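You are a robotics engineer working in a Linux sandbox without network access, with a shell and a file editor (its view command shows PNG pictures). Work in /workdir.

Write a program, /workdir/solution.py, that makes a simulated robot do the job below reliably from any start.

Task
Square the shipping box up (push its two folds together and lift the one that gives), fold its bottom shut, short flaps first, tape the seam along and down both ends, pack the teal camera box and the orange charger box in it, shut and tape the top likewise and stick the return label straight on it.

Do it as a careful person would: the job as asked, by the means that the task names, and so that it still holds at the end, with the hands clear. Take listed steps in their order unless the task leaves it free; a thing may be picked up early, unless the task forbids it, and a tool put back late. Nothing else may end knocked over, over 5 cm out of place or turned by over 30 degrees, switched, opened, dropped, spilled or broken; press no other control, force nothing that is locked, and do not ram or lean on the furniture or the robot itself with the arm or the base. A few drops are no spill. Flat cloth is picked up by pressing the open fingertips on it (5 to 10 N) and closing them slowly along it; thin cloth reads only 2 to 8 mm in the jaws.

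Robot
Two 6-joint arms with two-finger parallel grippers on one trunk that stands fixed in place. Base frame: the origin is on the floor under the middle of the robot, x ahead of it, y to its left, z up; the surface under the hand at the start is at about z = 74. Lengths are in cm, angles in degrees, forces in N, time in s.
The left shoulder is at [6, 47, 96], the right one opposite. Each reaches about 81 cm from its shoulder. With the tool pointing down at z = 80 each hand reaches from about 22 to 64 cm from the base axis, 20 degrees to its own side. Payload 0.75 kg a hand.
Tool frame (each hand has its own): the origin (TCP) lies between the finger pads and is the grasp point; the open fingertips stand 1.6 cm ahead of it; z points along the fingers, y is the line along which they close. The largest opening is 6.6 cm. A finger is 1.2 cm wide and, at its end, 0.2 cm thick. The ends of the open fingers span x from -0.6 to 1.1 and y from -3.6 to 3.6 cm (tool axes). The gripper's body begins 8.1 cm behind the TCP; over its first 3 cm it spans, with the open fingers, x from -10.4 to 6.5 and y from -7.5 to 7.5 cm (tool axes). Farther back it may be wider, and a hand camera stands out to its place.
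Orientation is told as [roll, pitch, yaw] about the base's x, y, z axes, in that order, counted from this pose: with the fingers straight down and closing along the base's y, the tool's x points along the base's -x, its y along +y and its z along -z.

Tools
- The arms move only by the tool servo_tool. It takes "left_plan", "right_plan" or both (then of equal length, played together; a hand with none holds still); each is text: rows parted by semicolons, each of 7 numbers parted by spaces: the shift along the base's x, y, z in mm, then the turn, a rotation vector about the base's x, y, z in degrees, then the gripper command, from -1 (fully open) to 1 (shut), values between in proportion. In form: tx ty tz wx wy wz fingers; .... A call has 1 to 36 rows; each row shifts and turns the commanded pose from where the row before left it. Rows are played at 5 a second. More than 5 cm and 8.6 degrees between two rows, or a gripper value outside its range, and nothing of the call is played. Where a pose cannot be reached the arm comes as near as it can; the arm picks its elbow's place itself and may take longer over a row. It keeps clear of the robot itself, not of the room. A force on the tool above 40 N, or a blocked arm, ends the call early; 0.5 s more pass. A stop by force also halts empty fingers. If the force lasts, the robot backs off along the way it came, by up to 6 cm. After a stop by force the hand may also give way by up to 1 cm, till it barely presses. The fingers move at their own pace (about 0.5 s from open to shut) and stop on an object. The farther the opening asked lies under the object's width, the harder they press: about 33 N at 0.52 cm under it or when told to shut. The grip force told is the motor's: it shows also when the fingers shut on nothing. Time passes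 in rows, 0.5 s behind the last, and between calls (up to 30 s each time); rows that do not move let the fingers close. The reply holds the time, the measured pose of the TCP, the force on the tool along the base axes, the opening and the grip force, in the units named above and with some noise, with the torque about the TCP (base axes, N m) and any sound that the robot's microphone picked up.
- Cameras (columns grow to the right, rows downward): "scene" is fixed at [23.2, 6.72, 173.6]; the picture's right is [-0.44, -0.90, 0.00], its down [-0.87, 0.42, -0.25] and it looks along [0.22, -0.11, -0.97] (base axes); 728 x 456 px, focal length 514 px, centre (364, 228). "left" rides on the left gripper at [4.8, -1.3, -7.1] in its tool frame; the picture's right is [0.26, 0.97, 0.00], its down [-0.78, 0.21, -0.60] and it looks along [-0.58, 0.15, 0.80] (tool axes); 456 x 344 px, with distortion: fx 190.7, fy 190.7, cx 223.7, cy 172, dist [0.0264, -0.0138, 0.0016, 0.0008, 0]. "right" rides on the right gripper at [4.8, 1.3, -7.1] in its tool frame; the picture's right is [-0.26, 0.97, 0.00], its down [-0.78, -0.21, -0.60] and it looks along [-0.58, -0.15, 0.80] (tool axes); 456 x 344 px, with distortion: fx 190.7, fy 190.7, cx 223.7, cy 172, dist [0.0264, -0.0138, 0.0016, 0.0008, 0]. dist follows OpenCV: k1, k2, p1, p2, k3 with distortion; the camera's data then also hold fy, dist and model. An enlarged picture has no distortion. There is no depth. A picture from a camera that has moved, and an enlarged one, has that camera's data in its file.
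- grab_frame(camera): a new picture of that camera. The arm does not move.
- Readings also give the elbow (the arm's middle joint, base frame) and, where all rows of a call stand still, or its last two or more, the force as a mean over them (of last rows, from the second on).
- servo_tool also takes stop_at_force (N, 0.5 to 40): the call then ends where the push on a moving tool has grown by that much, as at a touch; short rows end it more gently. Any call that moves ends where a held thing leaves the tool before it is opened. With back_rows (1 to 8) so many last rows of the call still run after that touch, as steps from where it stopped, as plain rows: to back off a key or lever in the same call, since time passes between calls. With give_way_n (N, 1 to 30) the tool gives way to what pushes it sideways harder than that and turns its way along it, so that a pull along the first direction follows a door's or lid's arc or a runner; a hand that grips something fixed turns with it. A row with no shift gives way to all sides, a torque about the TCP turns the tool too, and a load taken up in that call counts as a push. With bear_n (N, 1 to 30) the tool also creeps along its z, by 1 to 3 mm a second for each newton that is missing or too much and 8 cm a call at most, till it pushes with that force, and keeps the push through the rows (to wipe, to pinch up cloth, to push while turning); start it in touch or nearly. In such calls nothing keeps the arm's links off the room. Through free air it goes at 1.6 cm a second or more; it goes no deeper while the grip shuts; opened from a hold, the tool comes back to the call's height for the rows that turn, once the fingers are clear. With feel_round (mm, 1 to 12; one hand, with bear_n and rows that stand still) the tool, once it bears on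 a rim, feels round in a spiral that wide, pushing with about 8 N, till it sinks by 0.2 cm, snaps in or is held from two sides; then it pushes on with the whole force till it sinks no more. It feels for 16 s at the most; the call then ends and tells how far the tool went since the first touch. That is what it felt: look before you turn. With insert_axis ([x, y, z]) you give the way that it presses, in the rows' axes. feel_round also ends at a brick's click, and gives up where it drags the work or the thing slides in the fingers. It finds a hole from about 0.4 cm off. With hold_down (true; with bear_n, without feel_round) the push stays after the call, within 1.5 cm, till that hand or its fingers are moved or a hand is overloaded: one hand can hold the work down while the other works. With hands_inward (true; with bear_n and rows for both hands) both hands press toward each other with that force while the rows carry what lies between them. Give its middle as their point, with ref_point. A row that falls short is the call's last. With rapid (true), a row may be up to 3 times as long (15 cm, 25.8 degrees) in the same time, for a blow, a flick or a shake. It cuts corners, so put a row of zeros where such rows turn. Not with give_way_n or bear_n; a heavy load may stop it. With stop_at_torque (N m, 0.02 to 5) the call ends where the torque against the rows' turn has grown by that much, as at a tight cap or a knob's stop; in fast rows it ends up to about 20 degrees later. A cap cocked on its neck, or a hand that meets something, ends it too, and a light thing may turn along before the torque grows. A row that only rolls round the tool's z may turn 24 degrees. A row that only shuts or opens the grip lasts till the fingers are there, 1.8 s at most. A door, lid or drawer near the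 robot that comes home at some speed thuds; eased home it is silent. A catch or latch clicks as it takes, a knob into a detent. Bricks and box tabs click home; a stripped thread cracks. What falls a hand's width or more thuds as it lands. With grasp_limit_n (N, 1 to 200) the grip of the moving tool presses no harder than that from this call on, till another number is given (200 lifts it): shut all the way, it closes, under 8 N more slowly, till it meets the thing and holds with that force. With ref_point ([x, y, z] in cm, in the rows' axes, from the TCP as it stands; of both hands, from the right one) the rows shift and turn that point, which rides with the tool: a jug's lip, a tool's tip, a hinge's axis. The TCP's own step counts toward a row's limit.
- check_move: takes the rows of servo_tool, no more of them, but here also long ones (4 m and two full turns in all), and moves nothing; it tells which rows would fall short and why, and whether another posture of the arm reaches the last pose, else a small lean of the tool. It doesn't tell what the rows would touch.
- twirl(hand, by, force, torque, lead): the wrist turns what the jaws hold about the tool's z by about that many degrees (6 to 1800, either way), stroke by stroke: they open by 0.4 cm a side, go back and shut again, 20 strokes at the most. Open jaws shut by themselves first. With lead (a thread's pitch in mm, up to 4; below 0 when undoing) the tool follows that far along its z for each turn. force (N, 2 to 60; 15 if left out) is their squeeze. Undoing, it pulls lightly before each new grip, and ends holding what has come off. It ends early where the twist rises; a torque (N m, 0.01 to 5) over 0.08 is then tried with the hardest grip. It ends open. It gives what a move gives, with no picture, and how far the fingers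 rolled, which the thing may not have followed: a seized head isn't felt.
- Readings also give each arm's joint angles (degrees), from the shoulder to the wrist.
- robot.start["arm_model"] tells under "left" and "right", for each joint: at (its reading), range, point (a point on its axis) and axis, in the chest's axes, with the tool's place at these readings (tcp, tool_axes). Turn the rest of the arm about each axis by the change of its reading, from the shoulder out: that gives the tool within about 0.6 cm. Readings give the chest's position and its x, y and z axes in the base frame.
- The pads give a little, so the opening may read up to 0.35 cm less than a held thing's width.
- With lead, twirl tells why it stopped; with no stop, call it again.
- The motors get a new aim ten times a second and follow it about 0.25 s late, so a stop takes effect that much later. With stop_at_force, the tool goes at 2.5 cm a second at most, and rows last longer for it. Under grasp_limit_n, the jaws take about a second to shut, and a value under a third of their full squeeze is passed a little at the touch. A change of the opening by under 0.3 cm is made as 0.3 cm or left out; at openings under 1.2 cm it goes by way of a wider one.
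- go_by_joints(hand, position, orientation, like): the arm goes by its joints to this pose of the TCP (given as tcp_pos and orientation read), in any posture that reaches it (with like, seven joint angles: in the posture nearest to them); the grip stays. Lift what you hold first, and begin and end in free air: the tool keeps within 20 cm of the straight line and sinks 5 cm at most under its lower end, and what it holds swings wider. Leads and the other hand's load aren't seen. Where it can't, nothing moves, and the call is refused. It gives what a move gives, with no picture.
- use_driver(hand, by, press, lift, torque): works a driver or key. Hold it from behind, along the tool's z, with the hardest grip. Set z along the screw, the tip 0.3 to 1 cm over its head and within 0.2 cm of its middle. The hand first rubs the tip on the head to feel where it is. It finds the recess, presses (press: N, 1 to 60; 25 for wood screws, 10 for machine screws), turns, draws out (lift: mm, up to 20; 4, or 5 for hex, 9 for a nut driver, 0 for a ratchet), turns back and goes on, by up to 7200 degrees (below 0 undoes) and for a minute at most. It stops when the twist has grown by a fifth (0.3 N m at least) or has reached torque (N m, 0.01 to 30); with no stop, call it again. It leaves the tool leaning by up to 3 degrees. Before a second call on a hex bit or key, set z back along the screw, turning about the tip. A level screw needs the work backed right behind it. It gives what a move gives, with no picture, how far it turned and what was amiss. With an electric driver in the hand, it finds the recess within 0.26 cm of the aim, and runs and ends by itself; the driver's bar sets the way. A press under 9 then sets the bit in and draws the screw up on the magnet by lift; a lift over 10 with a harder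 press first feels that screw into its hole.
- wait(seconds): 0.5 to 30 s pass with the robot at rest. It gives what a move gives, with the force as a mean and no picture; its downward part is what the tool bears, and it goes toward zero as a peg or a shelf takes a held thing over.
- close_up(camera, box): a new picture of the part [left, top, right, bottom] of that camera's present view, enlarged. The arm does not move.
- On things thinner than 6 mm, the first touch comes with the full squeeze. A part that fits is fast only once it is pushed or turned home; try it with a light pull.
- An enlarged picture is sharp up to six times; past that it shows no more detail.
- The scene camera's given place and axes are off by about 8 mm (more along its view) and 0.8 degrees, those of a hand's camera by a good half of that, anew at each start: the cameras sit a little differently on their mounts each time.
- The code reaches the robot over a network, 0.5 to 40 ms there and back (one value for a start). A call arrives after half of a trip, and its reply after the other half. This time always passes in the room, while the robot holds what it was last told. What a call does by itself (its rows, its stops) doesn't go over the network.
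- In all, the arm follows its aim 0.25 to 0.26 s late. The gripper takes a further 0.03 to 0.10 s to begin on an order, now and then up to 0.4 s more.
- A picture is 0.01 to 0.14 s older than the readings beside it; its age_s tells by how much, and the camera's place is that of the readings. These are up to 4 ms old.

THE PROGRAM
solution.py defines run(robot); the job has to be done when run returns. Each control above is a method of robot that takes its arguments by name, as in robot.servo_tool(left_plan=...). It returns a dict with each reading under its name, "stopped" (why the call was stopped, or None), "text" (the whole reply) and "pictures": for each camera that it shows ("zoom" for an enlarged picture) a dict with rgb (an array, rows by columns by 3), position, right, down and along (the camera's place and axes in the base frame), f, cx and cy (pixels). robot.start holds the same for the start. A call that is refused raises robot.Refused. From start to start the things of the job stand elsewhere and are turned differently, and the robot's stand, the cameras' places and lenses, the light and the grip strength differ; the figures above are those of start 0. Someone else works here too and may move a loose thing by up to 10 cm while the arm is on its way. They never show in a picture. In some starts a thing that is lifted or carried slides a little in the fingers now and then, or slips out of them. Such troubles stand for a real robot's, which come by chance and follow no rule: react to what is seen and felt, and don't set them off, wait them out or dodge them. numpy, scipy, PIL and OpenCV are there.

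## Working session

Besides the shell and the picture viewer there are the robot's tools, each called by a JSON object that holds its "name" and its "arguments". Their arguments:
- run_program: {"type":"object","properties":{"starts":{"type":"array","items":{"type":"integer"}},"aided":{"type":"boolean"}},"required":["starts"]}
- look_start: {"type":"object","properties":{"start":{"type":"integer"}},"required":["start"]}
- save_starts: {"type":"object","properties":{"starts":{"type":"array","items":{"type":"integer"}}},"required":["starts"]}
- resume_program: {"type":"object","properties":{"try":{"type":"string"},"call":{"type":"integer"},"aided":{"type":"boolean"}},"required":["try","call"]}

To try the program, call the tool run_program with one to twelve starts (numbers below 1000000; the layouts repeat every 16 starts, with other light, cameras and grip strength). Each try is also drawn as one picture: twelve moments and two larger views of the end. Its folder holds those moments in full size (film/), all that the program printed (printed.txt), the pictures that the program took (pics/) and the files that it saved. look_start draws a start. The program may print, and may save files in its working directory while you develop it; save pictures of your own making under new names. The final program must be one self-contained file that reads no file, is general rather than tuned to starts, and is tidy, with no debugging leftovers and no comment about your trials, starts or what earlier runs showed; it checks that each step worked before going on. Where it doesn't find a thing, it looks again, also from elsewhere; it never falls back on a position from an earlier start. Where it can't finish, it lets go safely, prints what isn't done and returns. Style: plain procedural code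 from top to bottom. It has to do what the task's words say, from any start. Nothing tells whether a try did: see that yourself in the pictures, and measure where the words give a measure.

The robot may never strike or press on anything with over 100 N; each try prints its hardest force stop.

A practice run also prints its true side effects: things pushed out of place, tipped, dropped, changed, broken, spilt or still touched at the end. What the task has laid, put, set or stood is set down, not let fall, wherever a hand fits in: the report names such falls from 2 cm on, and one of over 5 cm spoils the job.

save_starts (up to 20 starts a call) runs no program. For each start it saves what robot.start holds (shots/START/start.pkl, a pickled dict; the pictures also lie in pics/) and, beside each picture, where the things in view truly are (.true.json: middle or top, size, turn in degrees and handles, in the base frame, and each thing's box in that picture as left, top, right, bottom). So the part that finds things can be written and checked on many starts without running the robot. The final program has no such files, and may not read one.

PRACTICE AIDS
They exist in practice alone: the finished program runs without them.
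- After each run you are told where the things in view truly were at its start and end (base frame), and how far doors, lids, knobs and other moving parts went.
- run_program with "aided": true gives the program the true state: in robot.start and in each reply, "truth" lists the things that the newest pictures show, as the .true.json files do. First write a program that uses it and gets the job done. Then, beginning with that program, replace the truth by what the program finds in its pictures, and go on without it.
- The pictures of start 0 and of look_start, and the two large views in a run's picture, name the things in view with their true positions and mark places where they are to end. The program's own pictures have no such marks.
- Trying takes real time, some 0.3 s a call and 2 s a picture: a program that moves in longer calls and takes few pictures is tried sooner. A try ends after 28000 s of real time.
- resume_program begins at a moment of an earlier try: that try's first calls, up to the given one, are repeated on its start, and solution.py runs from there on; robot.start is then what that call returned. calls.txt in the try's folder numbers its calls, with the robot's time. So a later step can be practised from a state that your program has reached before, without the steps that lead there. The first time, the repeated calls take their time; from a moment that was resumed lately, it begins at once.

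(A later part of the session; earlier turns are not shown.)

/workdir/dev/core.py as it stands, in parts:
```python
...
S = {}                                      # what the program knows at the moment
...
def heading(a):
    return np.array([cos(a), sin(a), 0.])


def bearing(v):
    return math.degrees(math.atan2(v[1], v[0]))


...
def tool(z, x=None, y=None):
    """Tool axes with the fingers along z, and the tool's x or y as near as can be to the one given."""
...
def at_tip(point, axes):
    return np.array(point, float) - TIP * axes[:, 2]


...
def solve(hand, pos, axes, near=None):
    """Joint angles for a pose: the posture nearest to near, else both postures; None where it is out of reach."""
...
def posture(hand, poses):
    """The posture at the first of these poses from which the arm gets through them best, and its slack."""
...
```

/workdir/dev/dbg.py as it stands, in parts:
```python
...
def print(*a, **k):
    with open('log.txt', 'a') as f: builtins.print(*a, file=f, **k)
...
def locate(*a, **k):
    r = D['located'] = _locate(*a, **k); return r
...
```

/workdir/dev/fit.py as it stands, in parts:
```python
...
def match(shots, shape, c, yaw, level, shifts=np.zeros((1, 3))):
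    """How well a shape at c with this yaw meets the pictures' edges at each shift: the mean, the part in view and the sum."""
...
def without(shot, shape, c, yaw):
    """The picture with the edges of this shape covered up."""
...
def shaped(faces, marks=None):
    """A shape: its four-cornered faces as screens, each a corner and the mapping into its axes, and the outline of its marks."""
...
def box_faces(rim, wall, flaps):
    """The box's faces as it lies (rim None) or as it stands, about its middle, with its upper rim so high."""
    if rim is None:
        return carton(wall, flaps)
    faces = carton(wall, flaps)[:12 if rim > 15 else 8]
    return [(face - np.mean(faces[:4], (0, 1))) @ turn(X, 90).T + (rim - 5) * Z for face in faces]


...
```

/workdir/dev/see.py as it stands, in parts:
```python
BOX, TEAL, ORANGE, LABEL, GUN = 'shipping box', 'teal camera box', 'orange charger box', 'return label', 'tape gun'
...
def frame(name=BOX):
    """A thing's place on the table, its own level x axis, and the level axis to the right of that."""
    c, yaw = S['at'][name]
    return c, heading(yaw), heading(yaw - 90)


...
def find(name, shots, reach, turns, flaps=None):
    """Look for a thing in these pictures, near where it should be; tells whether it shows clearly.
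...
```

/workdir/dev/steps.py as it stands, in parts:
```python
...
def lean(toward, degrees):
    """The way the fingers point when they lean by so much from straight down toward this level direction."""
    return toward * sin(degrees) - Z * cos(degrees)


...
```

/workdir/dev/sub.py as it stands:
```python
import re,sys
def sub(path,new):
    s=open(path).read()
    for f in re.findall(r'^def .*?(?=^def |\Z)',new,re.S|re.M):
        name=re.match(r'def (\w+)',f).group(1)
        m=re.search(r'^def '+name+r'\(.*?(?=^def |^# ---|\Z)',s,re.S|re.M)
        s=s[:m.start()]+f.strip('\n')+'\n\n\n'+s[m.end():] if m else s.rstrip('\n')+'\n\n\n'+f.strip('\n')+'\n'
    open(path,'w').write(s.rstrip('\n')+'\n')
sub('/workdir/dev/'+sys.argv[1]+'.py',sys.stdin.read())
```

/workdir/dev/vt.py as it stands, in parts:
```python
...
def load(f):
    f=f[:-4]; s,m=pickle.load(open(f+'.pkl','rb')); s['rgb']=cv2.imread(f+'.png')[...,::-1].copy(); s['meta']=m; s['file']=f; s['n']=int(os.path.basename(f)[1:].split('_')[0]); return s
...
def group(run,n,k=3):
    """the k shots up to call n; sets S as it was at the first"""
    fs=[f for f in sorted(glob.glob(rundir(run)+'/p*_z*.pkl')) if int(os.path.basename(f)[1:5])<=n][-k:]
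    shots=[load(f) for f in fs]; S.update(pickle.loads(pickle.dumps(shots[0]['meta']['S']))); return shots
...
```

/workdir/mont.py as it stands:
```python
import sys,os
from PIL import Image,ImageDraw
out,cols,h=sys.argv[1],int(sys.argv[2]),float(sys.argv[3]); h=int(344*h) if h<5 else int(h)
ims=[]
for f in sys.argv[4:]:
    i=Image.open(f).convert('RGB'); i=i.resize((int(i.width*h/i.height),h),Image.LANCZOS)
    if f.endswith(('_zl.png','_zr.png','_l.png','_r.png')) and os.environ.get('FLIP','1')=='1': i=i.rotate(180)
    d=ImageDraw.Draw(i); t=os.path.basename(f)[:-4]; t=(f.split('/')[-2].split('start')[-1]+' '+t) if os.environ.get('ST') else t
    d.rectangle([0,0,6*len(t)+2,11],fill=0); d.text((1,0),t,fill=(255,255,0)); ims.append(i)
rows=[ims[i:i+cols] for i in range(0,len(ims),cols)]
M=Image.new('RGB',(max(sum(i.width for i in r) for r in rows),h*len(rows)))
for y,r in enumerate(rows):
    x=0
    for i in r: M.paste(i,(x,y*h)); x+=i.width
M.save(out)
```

```bash
cd /workdir; ./s 115 14 150
```

```text
== 115_start13
[396] saw sr 41.3 -21.4 201 q=0.34/0.79 w88 f51 90 90 90 | T  bF=53 bK=-27 bL=90 bR=93 tF=5 tK=-0 wL=88
Trouble: the long flaps are not shut
[404] saw slr 41.3 -21.6 201 q=0.32/0.95 w88 f54 90 -27 90 | T c=44.1 -29.5 87.1 y20 t90 bF=53 bK=-27 bL=90 bR=93 tF=5 tK=-0 wL=88
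[409] >> left hand out of reach, approached as far as the arm can: row 5 (row 5: the arm is stretched; short by 1.0 cm and 0.0 degrees) @ shut_bottom/
[417] >> left hand out of reach, approached as far as the arm can: row 7 (row 7: the arm is stretched; short by 0.5 cm and 4.0 degrees) @ shut_bottom:
[418] >> left hand out of reach, approached as far as the arm can: row 1 (row 1: the arm is stretched; short by 1.2 cm and 7.0 degrees) @ shut_bottom:
[428] >> left hand out of reach, approached as far as the arm can: row 11 (row 11: joint 2 at its end (1 is at the shoulder); short by 0.5 cm and 0.0 
[429] saw s 40.8 -18.4 205 q=0.33/0.66 w88 f90 90 90 90 | T c=44.0 -26.2 87.1 y23 t90 bF=90 bK=83 bL=90 bR=93 tF=3 tK=3 wL=88
[431] saw s 40.2 -17.4 205 q=0.25/0.64 w88 f90 90 90 90 | T c=43.5 -25.2 87.6 y23 t92 bF=69 bK=57 bL=89 bR=93 tF=2 tK=7 wL=88
[433] saw s 39.8 -16.6 204 q=0.22/0.73 w88 f90 90 90 90 | T c=42.8 -24.6 87.1 y21 t90 bF=62 bK=50 bL=89 bR=93 tF=2 tK=4 wL=88
[440] saw sr 39.6 -16.3 203 q=0.31/0.79 w88 f60 90 90 90 | T c=42.6 -24.1 87.3 y21 t91 bF=66 bK=53 bL=89 bR=93 tF=2 tK=7 wL=88
Trouble: the long flaps are not shut
GAVE UP seal_bottom
MARK end 440 t=845
== 115_start19
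[338] saw s 42.6 -13.4 176 q=0.33/0.69 w88 f90 90 90 90 | T c=41.9 -21.2 86.8 y-6 t89 bF=90 bK=90 bL=90 bR=91 tF=16 tK=2 wL=91
[340] saw s 42.7 -13.3 175 q=0.28/0.67 w88 f90 90 90 90 | T c=41.9 -20.9 86.9 y-6 t89 bF=90 bK=84 bL=90 bR=91 tF=14 tK=4 wL=90
[347] saw sr 42.6 -13.2 176 q=0.23/0.77 w88 f84 90 90 90 | T c=41.9 -20.7 86.9 y-6 t89 bF=90 bK=83 bL=90 bR=91 tF=13 tK=4 wL=90
[353] saw tape sr 49.6 -45.7 16 q=0.41/1.00  | T 49.7 -45.2 76.9 y17.0 t0
[405] >> heard: snap @ tape/tape_seam/tape_seam:1710
[406] tape True [(3, 0), (11, 0), (2, 1)] grip 20
[420] saw slr 44.5 -12.3 179 q=0.24/0.94 w88 f57 90 81 90 | T c=44.6 -20.4 87.1 y-1 t90 bF=90 bK=90 bL=90 bR=91 tF=6 tR=-1 wL=90
Trouble: the tape does not hold the flaps
[426] saw slr 44.5 -12.2 179 q=0.24/0.93 w88 f57 90 81 90 | T c=44.6 -20.4 87.1 y-1 t90 bF=90 bK=90 bL=90 tF=6 tK=2 tR=-1 wL=90
[438] saw s 44.8 -12.7 180 q=0.22/0.66 w88 f90 90 90 90 | T c=44.6 -20.5 87.1 y-1 t90 bF=90 bK=90 bL=90 bR=91 tF=7 tK=2 wL=90
[445] saw sr 44.7 -13.1 178 q=0.24/0.72 w90 f66 90 90 90 | T c=44.6 -20.6 87.1 y-1 t90 bF=90 bK=90 bL=90 bR=91 tF=7 tK=1 wL=90
Trouble: the long flaps are not shut
GAVE UP seal_bottom
MARK end 445 t=894
== 115_start2
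MARK survey 0 t=0
[50] >> stopped in row 6 (left hand): the force on the tool passed its limit at 58 N 
Trouble: stopped in row 6 (left hand): the force on the tool passed its limit at 58 N 
[69] >> stopped in row 6 (left hand): the force on the tool passed its limit at 51 N 
Trouble: stopped in row 6 (left hand): the force on the tool passed its limit at 51 N 
MARK end 69 t=140
== 115_start24
[164] saw slr 36.9 -10.7 109 q=0.33/0.94 w3 f0 0 -3 0 | T c=37.8 -10.6 74.2 y-71 t0
[196] saw sr 36.9 -10.7 109 q=0.32/0.77 w3 f0 0 0 0 | T c=37.9 -10.6 74.2 y-71 t0 wL=2
[200] >> right hand out of reach, approached as far as the arm can: row 8 (row 8: the arm would meet the robot's body; short by 1.1 cm and 0.0 degrees
[203] >> right hand out of reach, approached as far as the arm can: row 1 (row 1: the arm would meet the robot's body; short by 0.3 cm and 0.0 degrees
[213] >> right hand out of reach, approached as far as the arm can: row 1 (row 1: the arm would meet the robot's body; short by 0.3 cm and 0.0 degrees
Trouble: the hand met nothing
[224] saw slr 37.1 -10.7 108 q=0.33/0.95 w3 f0 0 -3 0 | T c=37.9 -10.6 74.2 y-71 t0
[252] saw sr 37.0 -10.7 108 q=0.32/0.78 w3 f0 0 0 0 | T c=37.9 -10.6 74.2 y-71 t0 wL=2
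[256] >> right hand out of reach, approached as far as the arm can: row 8 (row 8: the arm would meet the robot's body; short by 1.0 cm and 0.0 degrees
[258] >> right hand out of reach, approached as far as the arm can: row 1 (row 1: the arm would meet the robot's body; short by 0.3 cm and 0.0 degrees
[271] >> right hand out of reach, approached as far as the arm can: row 1 (row 1: the arm would meet the robot's body; short by 0.4 cm and 0.0 degrees
Trouble: the hand met nothing
GAVE UP loosen_creases
MARK end 272 t=435
== 115_start25
[352] MISS s 39.9 -11.8 188 q=0.14/0.68 w90 f90 90 90 90 | T c=44.4 -27.9 87.1 y18 t90 bF=84 bK=-10 bL=90 bR=93 tF=5 tK=-1 wL=88
[359] saw sr 41.3 -21.4 196 q=0.34/0.79 w88 f54 90 90 90 | T c=43.8 -29.8 87.1 y16 t90 bF=53 bK=-10 bL=90 bR=93 tF=5 tK=-1 wL=88
Trouble: the long flaps are not shut
[367] saw slr 41.3 -21.6 197 q=0.37/0.92 w88 f54 90 -12 90 | T c=43.8 -29.8 87.1 y16 t90 bF=53 bK=-10 bL=90 bR=93 tF=5 tK=-1 wL=88
[380] >> left hand out of reach, approached as far as the arm can: row 12 (row 12: joint 2 at its end (1 is at the shoulder); short by 0.5 cm and 0.0 
[381] MISS s 41.0 -24.3 210 q=0.12/0.71 w88 f90 90 90 90 | T c=48.2 -35.4 87.1 y36 t90 bF=86 bK=8 bL=90 bR=93 tF=6 tK=-1 wL=88
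[382] >> left hand out of reach, approached as far as the arm can: row 4 (row 4: the arm is stretched; short by 0.6 cm and 0.0 degrees) @ shut_bottom/
[383] MISS s 41.0 -24.4 210 q=0.12/0.73 w88 f90 90 90 90 | T c=48.2 -35.4 87.1 y36 t90 bF=86 bK=8 bL=90 bR=93 tF=6 tK=-1 wL=88
[384] >> left hand out of reach, approached as far as the arm can: row 4 (row 4: the arm is stretched; short by 0.7 cm and 0.0 degrees) @ shut_bottom/
[385] MISS s 41.0 -24.3 210 q=0.12/0.74 w88 f90 90 90 90 | T c=48.2 -35.3 87.1 y36 t90 bF=86 bK=8 bL=90 bR=93 tF=6 tK=-1 wL=88
[392] saw sr 43.4 -30.3 220 q=0.27/0.71 w88 f54 90 90 90 | T c=48.7 -37.2 87.1 y40 t90 bF=53 bK=8 bL=90 bR=93 tF=5 tR=2 wL=88
Trouble: the long flaps are not shut
GAVE UP seal_bottom
MARK end 392 t=774
== 115_start4
[353] saw s 42.7 -13.9 176 q=0.30/0.71 w90 f90 90 90 90 | T c=41.2 -22.0 86.8 y-5 t89 bF=90 bK=90 bL=90 bR=90 tF=17 tK=1 wL=90
[355] saw s 42.7 -13.9 176 q=0.27/0.60 w90 f90 90 90 90 | T c=41.2 -21.8 86.8 y-5 t89 bF=90 bK=84 bL=90 bR=90 tF=16 tK=2 wL=90
[362] saw sr 42.8 -13.9 175 q=0.28/0.75 w88 f78 90 90 90 | T c=41.2 -21.7 86.9 y-5 t89 bF=90 bK=84 bL=90 bR=90 tF=16 tK=2 tR=1 wL=90
[368] saw tape sr 47.1 -54.4 12 q=0.35/1.00  | T 46.2 -54.1 76.9 y12.0 t0
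[407] >> heard: snap @ tape/tape_seam/tape_seam:1710
[408] tape True [(3, 0), (8, 0), (2, 1)] grip 33
[422] saw slr 42.3 -12.9 176 q=0.25/0.92 w88 f66 90 39 90 | T c=41.2 -21.3 87.1 y-5 t90 bF=90 bK=90 bL=90 bR=90 tF=7 tK=2 tR=1 wL=90
Trouble: the tape does not hold the flaps
[427] saw slr 42.3 -13.0 176 q=0.24/0.92 w88 f54 90 39 90 | T c=41.2 -21.3 87.1 y-5 t90 bF=90 bK=90 bL=90 bR=90 tF=7 tK=2 tR=1 wL=90
[441] saw s 42.9 -13.4 177 q=0.20/0.66 w88 f90 90 90 90 | T c=41.2 -21.5 87.1 y-5 t90 bF=90 bK=90 bL=90 bR=90 tF=8 wL=90
[448] saw sr 42.8 -13.7 175 q=0.21/0.74 w88 f57 90 90 90 | T c=41.2 -21.6 87.1 y-5 t90 bF=90 bK=90 bL=90 bR=90 tF=9 wL=90
Trouble: the long flaps are not shut
GAVE UP seal_bottom
MARK end 448 t=905
```

```bash
cd /workdir; grep ">>" runs/115_start2/log.txt | cut -c80-260; cat runs/115_start2/log.txt | cut -c1-160; ./t 115_start2 44 52 l | cut -c1-150; ./t 115_start13 372 392 lr | cut -c1-230
```

```text
 58 N (the readings are from after the stop); the commanded pose is now the mea @ set_aside/move_item:1529
 51 N (the readings are from after the stop); the commanded pose is now the mea @ set_aside/move_item:1529
MARK survey 0 t=0
[37] saw shipping slsr 47.3 -14.2 105 q=0.30/0.85 w3 f0 0 0 0 | T c=46.9 -13.6 74.2 yaw=-74 tilt=0 wK=178 wL=2
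[37] saw return slsr 52.6 14.6 -24 q=0.47/0.99  | T 51.9 14.9 81.5 yaw=-114.0 tilt=0
[37] saw teal slsr 41.9 13.2 -82 q=0.47/0.89  | T 41.2 13.5 76.1 yaw=98.0 tilt=0
[37] saw orange slsr 33.0 9.9 -82 q=0.45/0.89  | T 32.4 10.2 75.7 yaw=99.0 tilt=0
table 74.05 near 28.1 left 41.9 foot 71.2
MARK make_room 37 t=71
[41] saw teal sl 41.9 13.2 -82 q=0.51/1.00  | T 41.2 13.5 76.1 yaw=98.0 tilt=0
[50] >> stopped in row 6 (left hand): the force on the tool passed its limit at 58 N (the readings are from after the stop); the commanded pose is now the mea @
Trouble: stopped in row 6 (left hand): the force on the tool passed its limit at 58 N (the readings are from after the stop); the commanded pose is now the meas
[58] saw shipping slr 47.4 -14.0 105 q=0.33/0.93 w3 f0 0 0 0 | T c=46.9 -13.6 74.2 yaw=-74 tilt=0 wK=178
[62] saw teal sl 41.9 13.2 -82 q=0.48/1.00  | T 41.2 13.5 76.1 yaw=98.0 tilt=0
[69] >> stopped in row 6 (left hand): the force on the tool passed its limit at 51 N (the readings are from after the stop); the commanded pose is now the mea @
Trouble: stopped in row 6 (left hand): the force on the tool passed its limit at 51 N (the readings are from after the stop); the commanded pose is now the meas
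GAVE UP make_room
MARK end 69 t=140
real 161
44 ready:1529 |L p=43.3 33.6 116.1 e=0.1 0.1 0.2 F=-0 1 -6 w=6.6  ||46.9 -13.6 74.2 y-74 t0 wL=2
45 ready:1529 |L p=41.7 13.1 87.2 e=-0.1 -0.1 0.3 F=-9 7 1 w=6.6  
46 ready:1529  
47 move_item:1529 |L p=41.9 13.1 82.4 e=0.0 -0.1 -0.0 F=2 -1 4 w=6.6  
50 move_item:1529 |L p=41.8 12.9 81.7 e=-0.0 -0.3 3.8 F=-5 2 5 w=6.53  
51 let_go:373 |L p=42.1 14.0 95.1 e=0.5 -0.1 0.5 F=0 -1 -6 w=6.6  
52 park:329 |L p=41.2 33.8 114.8 e=0.7 -0.3 1.1 F=8 -2 4 w=6.6  
372 ready:1273 |L p=37.1 3.2 92.2 e=0.2 -0.1 -0.0 F=-1 1 4 w=0.24 |R p=48.8 -31.4 130.2 e=-1.7 6.5 2.1 F=-2 1 -1 w=4.48  ||41.6 -19.7 87.2 y-5 t90 bF=14 bK=-88 bL=88 bR=94 tK=2 wL=88
373 ready:1273 |R p=35.8 -22.0 124.2 e=-0.2 0.1 0.3 F=5 2 2 w=4.48  
374 ready:1273 |R p=37.9 -26.4 105.3 e=-0.3 -0.1 -0.0 F=-0 0 2 w=4.48  
375 ready:1273  
376 push_long_flap:1273 |R p=39.3 -19.4 99.3 e=0.3 0.2 0.3 F=-7 -4 1 w=0.0  
377 push_long_flap:1273 |R p=40.5 -16.4 97.4 e=0.4 0.1 0.6 F=-7 -7 6 w=0.0  ||42.1 -19.7 87.1 y-5 t90 bF=48 bK=-89 bL=88 bR=94 tK=2 wL=90
378 push_long_flap:1273 |R p=41.8 -16.2 93.8 e=0.5 -0.1 0.2 F=2 0 9 w=0.0  ||42.6 -19.8 87.1 y-5 t90 bF=90 bK=-89 bL=90 bR=94 tK=2 wL=92
379 shut_bottom:1271 |L p=36.7 -1.8 97.9 e=0.2 -0.1 0.5 F=-6 13 -2 w=0.25  ||42.6 -19.5 87.1 y-5 t90 bF=90 bK=-8 bL=90 bR=94 tK=3 wL=92
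380 shut_bottom:1272 |L p=36.1 6.4 100.7 e=0.3 0.2 -0.5 F=7 -9 -1 w=4.47  ||42.6 -19.9 87.1 y-5 t90 bF=90 bK=-41 bL=90 bR=94 tF=2 wL=92
381 ready:1273 |L p=45.1 28.8 121.7 e=0.3 -0.1 0.1 F=0 -2 -5 w=4.47  
382 ready:1273 |L p=35.8 21.3 132.1 e=0.0 0.2 0.2 F=2 -2 0 w=4.47  
383 ready:1273 |L p=41.9 9.8 98.4 e=-0.1 -0.2 0.1 F=-4 2 2 w=4.47  
384 ready:1273  
385 push_long_flap:1273 |L p=41.6 4.1 95.6 e=0.2 0.1 -0.5 F=1 0 -5 w=0.0  
386 push_long_flap:1273 |L p=41.4 0.7 98.5 e=0.4 0.1 -0.5 F=0 0 -6 w=0.0  ||42.6 -20.1 87.1 y-5 t90 bF=90 bK=-22 bL=90 bR=94 tF=3 wL=92
387 push_long_flap:1273 |L p=37.2 -6.0 92.7 e=0.4 0.6 -0.9 F=1 2 7 w=0.0  ||42.8 -23.6 87.0 y6 t90 bF=90 bK=-27 bL=91 bR=94 tF=10 wL=92
388 hold_seam:1274 |L p=36.5 -10.4 92.4 e=0.1 0.4 -1.2 F=2 -1 5 w=0.0  ||44.9 -27.4 87.1 y21 t90 bF=84 bK=-27 bL=90 bR=93 tF=5 wL=88
390 hold_seam:1274 |R p=40.9 -24.1 103.7 e=0.4 0.0 0.0 F=3 2 -6 w=0.0  ||44.1 -29.5 87.1 y20 t90 bF=53 bK=-27 bL=90 bR=93 tF=5 wL=88
391 hold_seam:1274 |L p=36.2 -10.3 90.9 e=-0.1 0.6 -2.7 F=-4 4 2 w=0.0  
392 see:1698 |R p=38.1 -22.8 123.6 e=0.2 0.2 0.4 F=4 0 -1 w=0.0  
```

```bash
cd /workdir; cat dev/vt.py; cat dev/t_v2.py; ls runs/115_start19/p04[12]* runs/115_start4/p04[12]*
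```

```text
import sys,glob,json,pickle,time,os,re
for _f in ('core','vision','fit','see'): exec(open(f'/workdir/dev/{_f}.py').read())
np.set_printoptions(precision=2,suppress=True,linewidth=200)
def load(f):
    f=f[:-4]; s,m=pickle.load(open(f+'.pkl','rb')); s['rgb']=cv2.imread(f+'.png')[...,::-1].copy(); s['meta']=m; s['file']=f; s['n']=int(os.path.basename(f)[1:].split('_')[0]); return s
def rundir(p): return sorted(glob.glob(f'/workdir/runs/{p}*'))[0]
def group(run,n,k=3):
    """the k shots up to call n; sets S as it was at the first"""
    fs=[f for f in sorted(glob.glob(rundir(run)+'/p*_z*.pkl')) if int(os.path.basename(f)[1:5])<=n][-k:]
    shots=[load(f) for f in fs]; S.update(pickle.loads(pickle.dumps(shots[0]['meta']['S']))); return shots
def looks(run):
    for l in open(rundir(run)+'/log.txt'):
        m=re.match(r'\[(\d+)\] (saw|MISS) (\w+) (\w+) ',l)
        if m: yield int(m.group(1)),m.group(3),len(m.group(4)),l.strip()
def draw(shot,items,name,mask=True):
    im=shot['rgb'][...,::-1].copy()
    if mask: prepare(shot); im[shot['covered']]=im[shot['covered']]//2+np.uint8([0,60,0])
    for shape,c,yaw,col in items:
        m=turn(Z,yaw); free=in_sight(shape[1],shape[0],(shot['eye']-c)@m)
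        for p in project(shot,c+shape[1][free]@m.T)[0]: cv2.circle(im,(int(round(p[0])),int(round(p[1]))),1,col,-1)
    cv2.imwrite(f'/tmp/{name}.png',im); return f'/tmp/{name}.png'
def montage(fs,cols,sc): os.system(f'cd /workdir; FLIP=0 python3 mont.py pics/m.png {cols} {sc} '+' '.join(fs))
def overlay(shots,name=BOX,sc=.65):
    montage([draw(s,[(shape_of(name),*S['at'][name],(0,0,255))],'o%d'%i) for i,s in enumerate(shots)],3,sc)
exec(open('/workdir/dev/vt.py').read())
_l=locate
def locate(*a,**k):
    r=S['loc']=_l(*a,**k); return r
for run in sys.argv[1:]:
  run,*rng=run.split(':'); lo,hi=(list(map(int,rng))+[0,9999][len(rng):])
  for d in sorted(glob.glob(f'/workdir/runs/{run}*')):
    r=os.path.basename(d); print('==',r)
    for n,what,k,l in looks(r):
        if what=='shipping' and k<=3 and lo<=n<=hi:
            shots=group(r,n,k); t=time.process_time(); ok=find(BOX,shots,11.5,25,True); c,yaw,q,seen=S['loc']
            print(n,ok,c[:2].round(1),round(yaw),'q=%.2f'%q,'w%.0f'%S['box']['wall'],[int(a) for a in S['box']['flaps']],'%.1fs'%(time.process_time()-t),'| was',l.split(' ',4)[4].replace('tilt=','t'))
runs/115_start19/p0418_zs.pkl
runs/115_start19/p0418_zs.png
runs/115_start19/p0419_zl.pkl
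runs/115_start19/p0419_zl.png
runs/115_start19/p0420_zr.pkl
runs/115_start19/p0420_zr.png
runs/115_start19/p0424_zs.pkl
runs/115_start19/p0424_zs.png
runs/115_start19/p0425_zl.pkl
runs/115_start19/p0425_zl.png
runs/115_start19/p0426_zr.pkl
runs/115_start19/p0426_zr.png
runs/115_start4/p0420_zs.pkl
runs/115_start4/p0420_zs.png
runs/115_start4/p0421_zl.pkl
runs/115_start4/p0421_zl.png
runs/115_start4/p0422_zr.pkl
runs/115_start4/p0422_zr.png
runs/115_start4/p0425_zs.pkl
runs/115_start4/p0425_zs.png
runs/115_start4/p0426_zl.pkl
runs/115_start4/p0426_zl.png
runs/115_start4/p0427_zr.pkl
runs/115_start4/p0427_zr.png
```

```bash
cd /workdir; python3 mont.py pics/m.png 3 .8 runs/115_start19/p04{18_zs,19_zl,20_zr}.png runs/115_start4/p04{20_zs,21_zl,22_zr}.png; cat > dev/t_v7.py <<'E'
exec(open('/workdir/dev/vt.py').read())
# flap fits against angle
for run,n,k in [('115_start19',420,3),('115_start4',422,3),('115_start19',445,2),('115_start4',362,2),('115_start13',404,3),('115_start13',440,2),('115_start25',367,3),('115_start25',392,2)]:
    shots=group(run,n,k); T=shots[-1]['meta']['truth']; ok=find(BOX,shots,11.5,25,(0,2)); c,yaw=S['at'][BOX]; box=S['box']
    for kk in (0,2):
        box['flaps']=tuple(90 if abs(T.get('shipping box %s bottom flap'%w,{'now':90})['now']-90)<12 else T['shipping box %s bottom flap'%w]['now'] for w in ('front','left','back','right'))
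        faces=box_faces(**box); others=faces[:4+kk]+faces[5+kk:]; sh=[without(s,shaped(faces,others),c,yaw) for s in shots]; out=[]
        for a in range(-30,100,3):
            f=box_faces(**dict(box,flaps=(*box['flaps'][:kk],a,*box['flaps'][kk+1:]))); shape=shaped(f,f[4+kk:5+kk])
            out.append((sum(match(sh,shape,c,yaw,l)[2][0] for l in (1,2)),sum(match(sh,shape,c,yaw,l)[0][0] for l in (1,2))/2,a))
        b=max(out); print(run,n,kk,'true',box['flaps'][kk],'best %.1f (%.2f) at %d'%b,'| at 90: %.1f (%.2f)'%out[-4][:2])
E
python3 dev/t_v7.py
```

```text
115_start19 420 0 true 90 best 21.7 (0.14) at 57 | at 90: -0.5 (0.00)
115_start19 420 2 true 90 best 28.8 (0.19) at 81 | at 90: 3.7 (0.05)
115_start4 422 0 true 90 best 18.8 (0.14) at 66 | at 90: 4.7 (0.06)
115_start4 422 2 true 90 best 35.7 (0.22) at 78 | at 90: 7.0 (0.07)
115_start19 445 0 true 90 best 29.5 (0.25) at 66 | at 90: 10.7 (0.15)
115_start19 445 2 true 90 best 11.7 (0.15) at 75 | at 90: 0.0 (0.00)
115_start4 362 0 true 90 best 26.7 (0.25) at 78 | at 90: 8.4 (0.11)
115_start4 362 2 true 90 best 16.2 (0.20) at 87 | at 90: -0.5 (-0.01)
115_start13 404 0 true 53.4 best 54.8 (0.28) at 54 | at 90: -3.7 (0.02)
115_start13 404 2 true -26.8 best 60.8 (0.31) at -30 | at 90: -11.7 (-0.03)
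115_start13 440 0 true 66.5 best 25.5 (0.22) at 66 | at 90: 1.1 (0.04)
115_start13 440 2 true 53.1 best 21.4 (0.25) at 51 | at 90: 1.3 (0.04)
115_start25 367 0 true 53.4 best 64.3 (0.33) at 54 | at 90: -1.1 (0.03)
115_start25 367 2 true -10.1 best 45.3 (0.27) at -12 | at 90: -7.2 (-0.01)
115_start25 392 0 true 53.4 best 33.6 (0.30) at 54 | at 90: -7.5 (-0.02)
115_start25 392 2 true 7.8 best 47.0 (0.34) at 6 | at 90: -6.6 (-0.02)
```

View /workdir/pics/m.png

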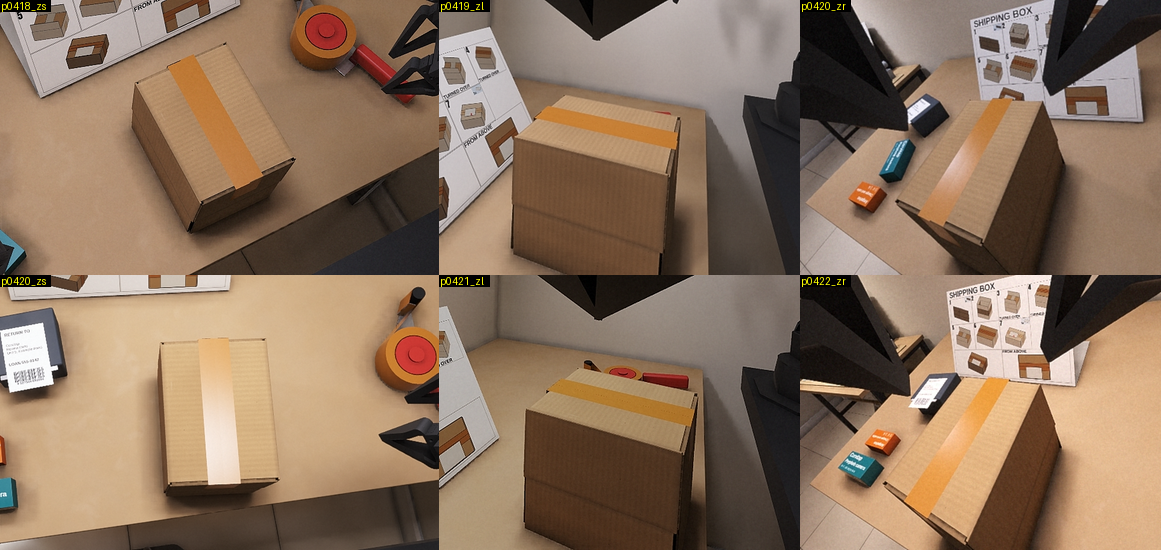

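```bash
cd /workdir; grep ">>" runs/115_start24/log.txt | cut -c1-6,130-260; python3 - <<'E'
import json,numpy as np
from scipy.spatial.transform import Rotation as R
np.set_printoptions(precision=1,suppress=True,linewidth=200)
B=np.array([(-10.4, 0, -8.1), (-10.4, 0, -11.1), (6.5, 0, -8.1), (0, 7.5, -9.6), (0, -7.5, -9.6), (0, 0, -20)])
for run,ns in (('115_start24',(199,200,201,202,203,204,205,213)),):
  for l in open(f'runs/{run}/data.jsonl'):
    j=json.loads(l)
    if j['n'] in ns:
        r=j['r']; p=np.array(r['right_tcp_pos']); m=R.from_euler('xyz',r['right_orientation'],degrees=True).as_matrix()@np.diag([-1,1,-1.])
        print(j['n'],j['by'][-25:],p,'z',m[:,2].round(2),'x',m[:,0].round(2),'q',r['right_joint angles'],'pose',np.array(j['pose']['right'])); print('    ',(p+B@m.T)[:,[0,2]].tolist().__repr__()[:0],[tuple(x.round(1)) for x in (p+B@m.T)[:,[0,2]]].__repr__().replace('np.float64',''))
E
```

```text
[200] .1 cm and 0.0 degrees) @ crack_walls/bend_back_flap:1059
[203] .3 cm and 0.0 degrees) @ crack_walls/bend_back_flap/touch:1059
[213] .3 cm and 0.0 degrees) @ crack_walls/bend_back_flap/touch:1059
[256] .0 cm and 0.0 degrees) @ crack_walls/bend_back_flap:1059
[258] .3 cm and 0.0 degrees) @ crack_walls/bend_back_flap/touch:1059
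[271] .4 cm and 0.0 degrees) @ crack_walls/bend_back_flap/touch:1059
199 bend_back_flap/ready:1059 [ 33.3 -35.9  93.1] z [ 0.7  0.3 -0.7] x [ 0.3 -0.9 -0.1] q [22.8, -27.7, 0.0, 157.5, -36.5, 1.4, -47.4] pose [ 33.1 -36.9  92.3]
      [((24.4), (99.1)), ((22.2), (101.1)), ((29.6), (97.9)), ((21.7), (93.7)), ((31.3), (105.0)), ((19.2), (106.2))]
200 walls/bend_back_flap:1059 [ 29.1 -29.6  81.8] z [ 0.6  0.2 -0.7] x [ 0.3 -0.9 -0.1] q [50.0, 4.9, 0.0, 160.4, -140.8, 30.8, 82.7] pose [ 30.  -30.1  82.2]
      [((20.8), (88.5)), ((18.9), (90.7)), ((25.8), (87.2)), ((17.6), (83.7)), ((28.3), (93.9)), ((16.4), (96.4))]
201 bend_back_flap/touch:1059 [ 29.3 -29.2  81.8] z [ 0.6  0.3 -0.7] x [ 0.3 -0.9 -0.1] q [50.2, 5.5, 0.0, 159.8, -141.0, 31.5, 83.0] pose [ 30.3 -29.8  82.3]
      [((21.1), (88.5)), ((19.1), (90.7)), ((26.1), (87.2)), ((17.9), (83.6)), ((28.5), (93.9)), ((16.5), (96.3))]
202 bend_back_flap/touch:1059 [ 29.4 -29.2  81.8] z [ 0.7  0.3 -0.7] x [ 0.3 -0.9 -0.1] q [50.3, 6.1, 0.0, 159.7, -141.5, 32.2, 83.8] pose [ 30.3 -29.7  82.2]
      [((21.1), (88.4)), ((19.2), (90.6)), ((26.1), (87.1)), ((17.9), (83.5)), ((28.5), (93.9)), ((16.5), (96.1))]
203 bend_back_flap/touch:1059 [ 29.4 -29.2  81.8] z [ 0.7  0.3 -0.7] x [ 0.3 -0.9 -0.1] q [50.3, 6.1, 0.0, 159.7, -141.5, 32.2, 83.8] pose [ 30.3 -29.7  82.2]
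      [((21.1), (88.4)), ((19.2), (90.6)), ((26.1), (87.1)), ((17.9), (83.5)), ((28.5), (93.9)), ((16.5), (96.1))]
204 bend_back_flap/touch:1059 [ 29.5 -29.1  81.7] z [ 0.7  0.3 -0.7] x [ 0.3 -0.9 -0.1] q [50.5, 6.9, 0.0, 159.7, -142.2, 33.4, 84.9] pose [ 30.4 -29.6  82.1]
      [((21.2), (88.3)), ((19.2), (90.4)), ((26.1), (86.9)), ((18.0), (83.3)), ((28.5), (93.7)), ((16.5), (95.9))]
205 bend_back_flap/touch:1059 [ 29.5 -29.1  81.7] z [ 0.7  0.3 -0.7] x [ 0.3 -0.9 -0.1] q [50.5, 6.9, 0.0, 159.7, -142.2, 33.4, 84.9] pose [ 30.4 -29.6  82.1]
      [((21.2), (88.3)), ((19.2), (90.4)), ((26.1), (86.9)), ((18.0), (83.3)), ((28.5), (93.7)), ((16.5), (95.9))]
213 bend_back_flap/touch:1059 [ 29.5 -29.   81.7] z [ 0.7  0.3 -0.7] x [ 0.3 -0.9 -0.1] q [50.5, 7.0, 0.0, 159.6, -142.2, 33.5, 84.9] pose [ 30.5 -29.6  82.1]
      [((21.2), (88.3)), ((19.2), (90.4)), ((26.2), (86.9)), ((18.0), (83.3)), ((28.5), (93.8)), ((16.5), (95.9))]
```

```bash
cd /workdir; cat > dev/st.py <<'E'
"""offline state loader"""
import sys,glob,pickle
for _f in ('core','vision','fit','see','steps','job'): exec(open(f'/workdir/dev/{_f}.py').read())
np.set_printoptions(precision=1,suppress=True,linewidth=200)
def state(run,tag):
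    S.update(pickle.load(open(sorted(glob.glob(f'/workdir/runs/{run}*'))[0]+f'/state_{tag}.pkl','rb'))[0])
E
cat > /tmp/a.py <<'E'
exec(open('/workdir/dev/st.py').read())
state('115_start24','bend_back_flap1'); c,u,v=frame(); print(c,bearing(u),S['offset']['right'])
edge=c-16*u-13.1*v
def wedging(point, slant):
    axes = tool(lean(v, slant), x=-u)
    return at_tip(point, axes) + 3.3 * axes[:, 1] * np.sign(axes[2, 1]), axes
for slant in range(50,21,-4):
    P=[wedging(edge-1.2*v+up*Z,slant) for up in (6,-.4)]
    print(slant,[round(posture('right',p)[1],1) for p in (P,P[1:]*2)],solve('right',*P[0])[0],solve('right',*P[1])[0])
E
python3 /tmp/a.py
```

```text
[ 36.9 -10.7  73.5] 108.70440783777953 [-0.8  0.4 -0.   1.2  2.8 -5.4]
50 [np.float64(1.0), np.float64(1.0)] [  53.4    5.3  162.8 -138.    40.7   79.7] [  53.4   29.7  160.2 -149.2   58.4   96.6]
46 [np.float64(3.0), np.float64(3.0)] [  51.     2.7  160.9 -135.1   33.    73.9] [  51.    25.8  159.1 -150.    50.2   93.4]
42 [np.float64(5.3), np.float64(5.3)] [  48.8    0.9  158.6 -130.1   26.    66.4] [  48.8   22.6  157.6 -150.1   42.2   90.2]
38 [np.float64(7.9), np.float64(7.9)] [  46.7   -0.1  156.2 -121.5   19.8   55.8] [  46.7   20.1  155.8 -149.3   34.4   86.6]
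34 [np.float64(10.7), np.float64(10.7)] [  44.8   -0.5  153.6 -106.5   14.9   39.2] [  44.8   18.3  153.7 -147.2   27.    82.3]
30 [np.float64(8.4), np.float64(13.7)] [ 43.1  -0.3 150.9 -82.1  12.   13.4] [  43.1   17.2  151.3 -143.    20.1   76.1]
26 [np.float64(9.7), np.float64(16.9)] [ 41.5   0.4 148.1 -53.4  12.2 -16.5] [  41.5   16.7  148.8 -134.1   13.7   65.7]
22 [np.float64(8.5), np.float64(19.8)] [ 40.1   1.4 145.2 -31.9  15.  -39. ] [  40.1   16.6  146.1 -112.6    8.5   42.8]
```

```bash
cd /workdir; python3 dev/sub.py fit <<'E'
def tape_strip(height):
    """The two edges of a strip of tape along x."""
    return shaped([], [np.array([(-10.5, y, height), (10.5, y, height)]) for y in (-2.4, 2.4)])
E
cat > dev/t_v7.py <<'E'
exec(open('/workdir/dev/vt.py').read())
for run,n,k in [('115_start19',420,3),('115_start19',426,3),('115_start19',445,2),('115_start4',422,3),('115_start4',448,2),('115_start19',347,2),('115_start4',362,2),('115_start13',404,3),('115_start13',440,2),('115_start25',367,3),('115_start25',392,2),('115_start13',363,3),('115_start4',329,3)]:
    shots=group(run,n,k); ok=find(BOX,shots,11.5,25,()); c,yaw=S['at'][BOX]; box=S['box']; out=''
    for h in (-.3,.1,.5):
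        t=time.process_time(); at,a,clear,seen=locate(shots,tape_strip(box['rim']+h),c,yaw,1.8,5); out+=' | %.2f/%.2f off %.1f %.0f'%(clear,seen,(at-c)@heading(yaw-90),a-yaw)
    print(run,n,[s['camera'][0] for s in shots],box['flaps'],out,'%.1f'%(time.process_time()-t))
E
python3 dev/t_v7.py
```

```text
115_start19 420 ['s', 'l', 'r'] (84, 90, 90, 90)  | 0.48/1.00 off -0.4 -1 | 0.54/1.00 off -0.3 -2 | 0.24/1.00 off -0.3 -1 0.1
115_start19 426 ['s', 'l', 'r'] (57, 90, 81, 90)  | 0.50/1.00 off -0.4 -1 | 0.56/1.00 off -0.3 -1 | 0.20/1.00 off -0.3 -1 0.1
115_start19 445 ['s', 'r'] (90, 90, 90, 90)  | 0.30/0.77 off 0.5 -2 | 0.53/0.77 off 0.3 0 | 0.34/0.77 off 0.1 1 0.0
115_start4 422 ['s', 'l', 'r'] (78, 90, 90, 90)  | 0.26/1.00 off -0.5 -1 | 0.52/1.00 off -0.2 -1 | 0.56/1.00 off -0.2 -2 0.1
115_start4 448 ['s', 'r'] (90, 90, 90, 90)  | 0.24/0.79 off 0.8 -3 | 0.37/0.83 off 0.0 -2 | 0.53/0.83 off -0.0 -2 0.0
115_start19 347 ['s', 'r'] (90, 90, 90, 90)  | 0.20/0.61 off 2.6 -3 | 0.25/0.60 off 2.4 -1 | 0.25/0.62 off 2.6 -1 0.0
115_start4 362 ['s', 'r'] (90, 90, 90, 90)  | 0.15/0.63 off 3.4 -1 | 0.26/0.64 off 2.8 -1 | 0.28/0.64 off 2.7 1 0.0
115_start13 404 ['s', 'l', 'r'] (51, 90, 90, 90)  | 0.11/1.00 off -0.5 -1 | 0.09/1.00 off -0.4 0 | 0.17/1.00 off -0.3 0 0.1
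115_start13 440 ['s', 'r'] (90, 90, 90, 90)  | 0.23/0.61 off 1.4 0 | 0.15/0.61 off 1.4 0 | 0.18/0.68 off -0.2 -2 0.0
115_start25 367 ['s', 'l', 'r'] (54, 90, 90, 90)  | 0.15/1.00 off -0.1 -1 | 0.11/1.00 off -0.0 -1 | 0.08/1.00 off 0.2 -2 0.1
115_start25 392 ['s', 'r'] (90, 90, 90, 90)  | 0.20/0.86 off 1.5 1 | 0.17/0.89 off 1.7 1 | 0.19/0.89 off 1.8 0 0.0
115_start13 363 ['s', 'l', 'r'] (-3, 96, -87, 96)  | 0.09/1.00 off 0.9 1 | 0.08/1.00 off 0.1 1 | 0.09/1.00 off 0.0 2 0.1
115_start4 329 ['l', 'r', 's'] (-3, 96, -81, 96)  | 0.11/0.96 off 1.2 1 | 0.12/0.95 off 0.8 0 | 0.10/0.95 off 0.5 1 0.1
```

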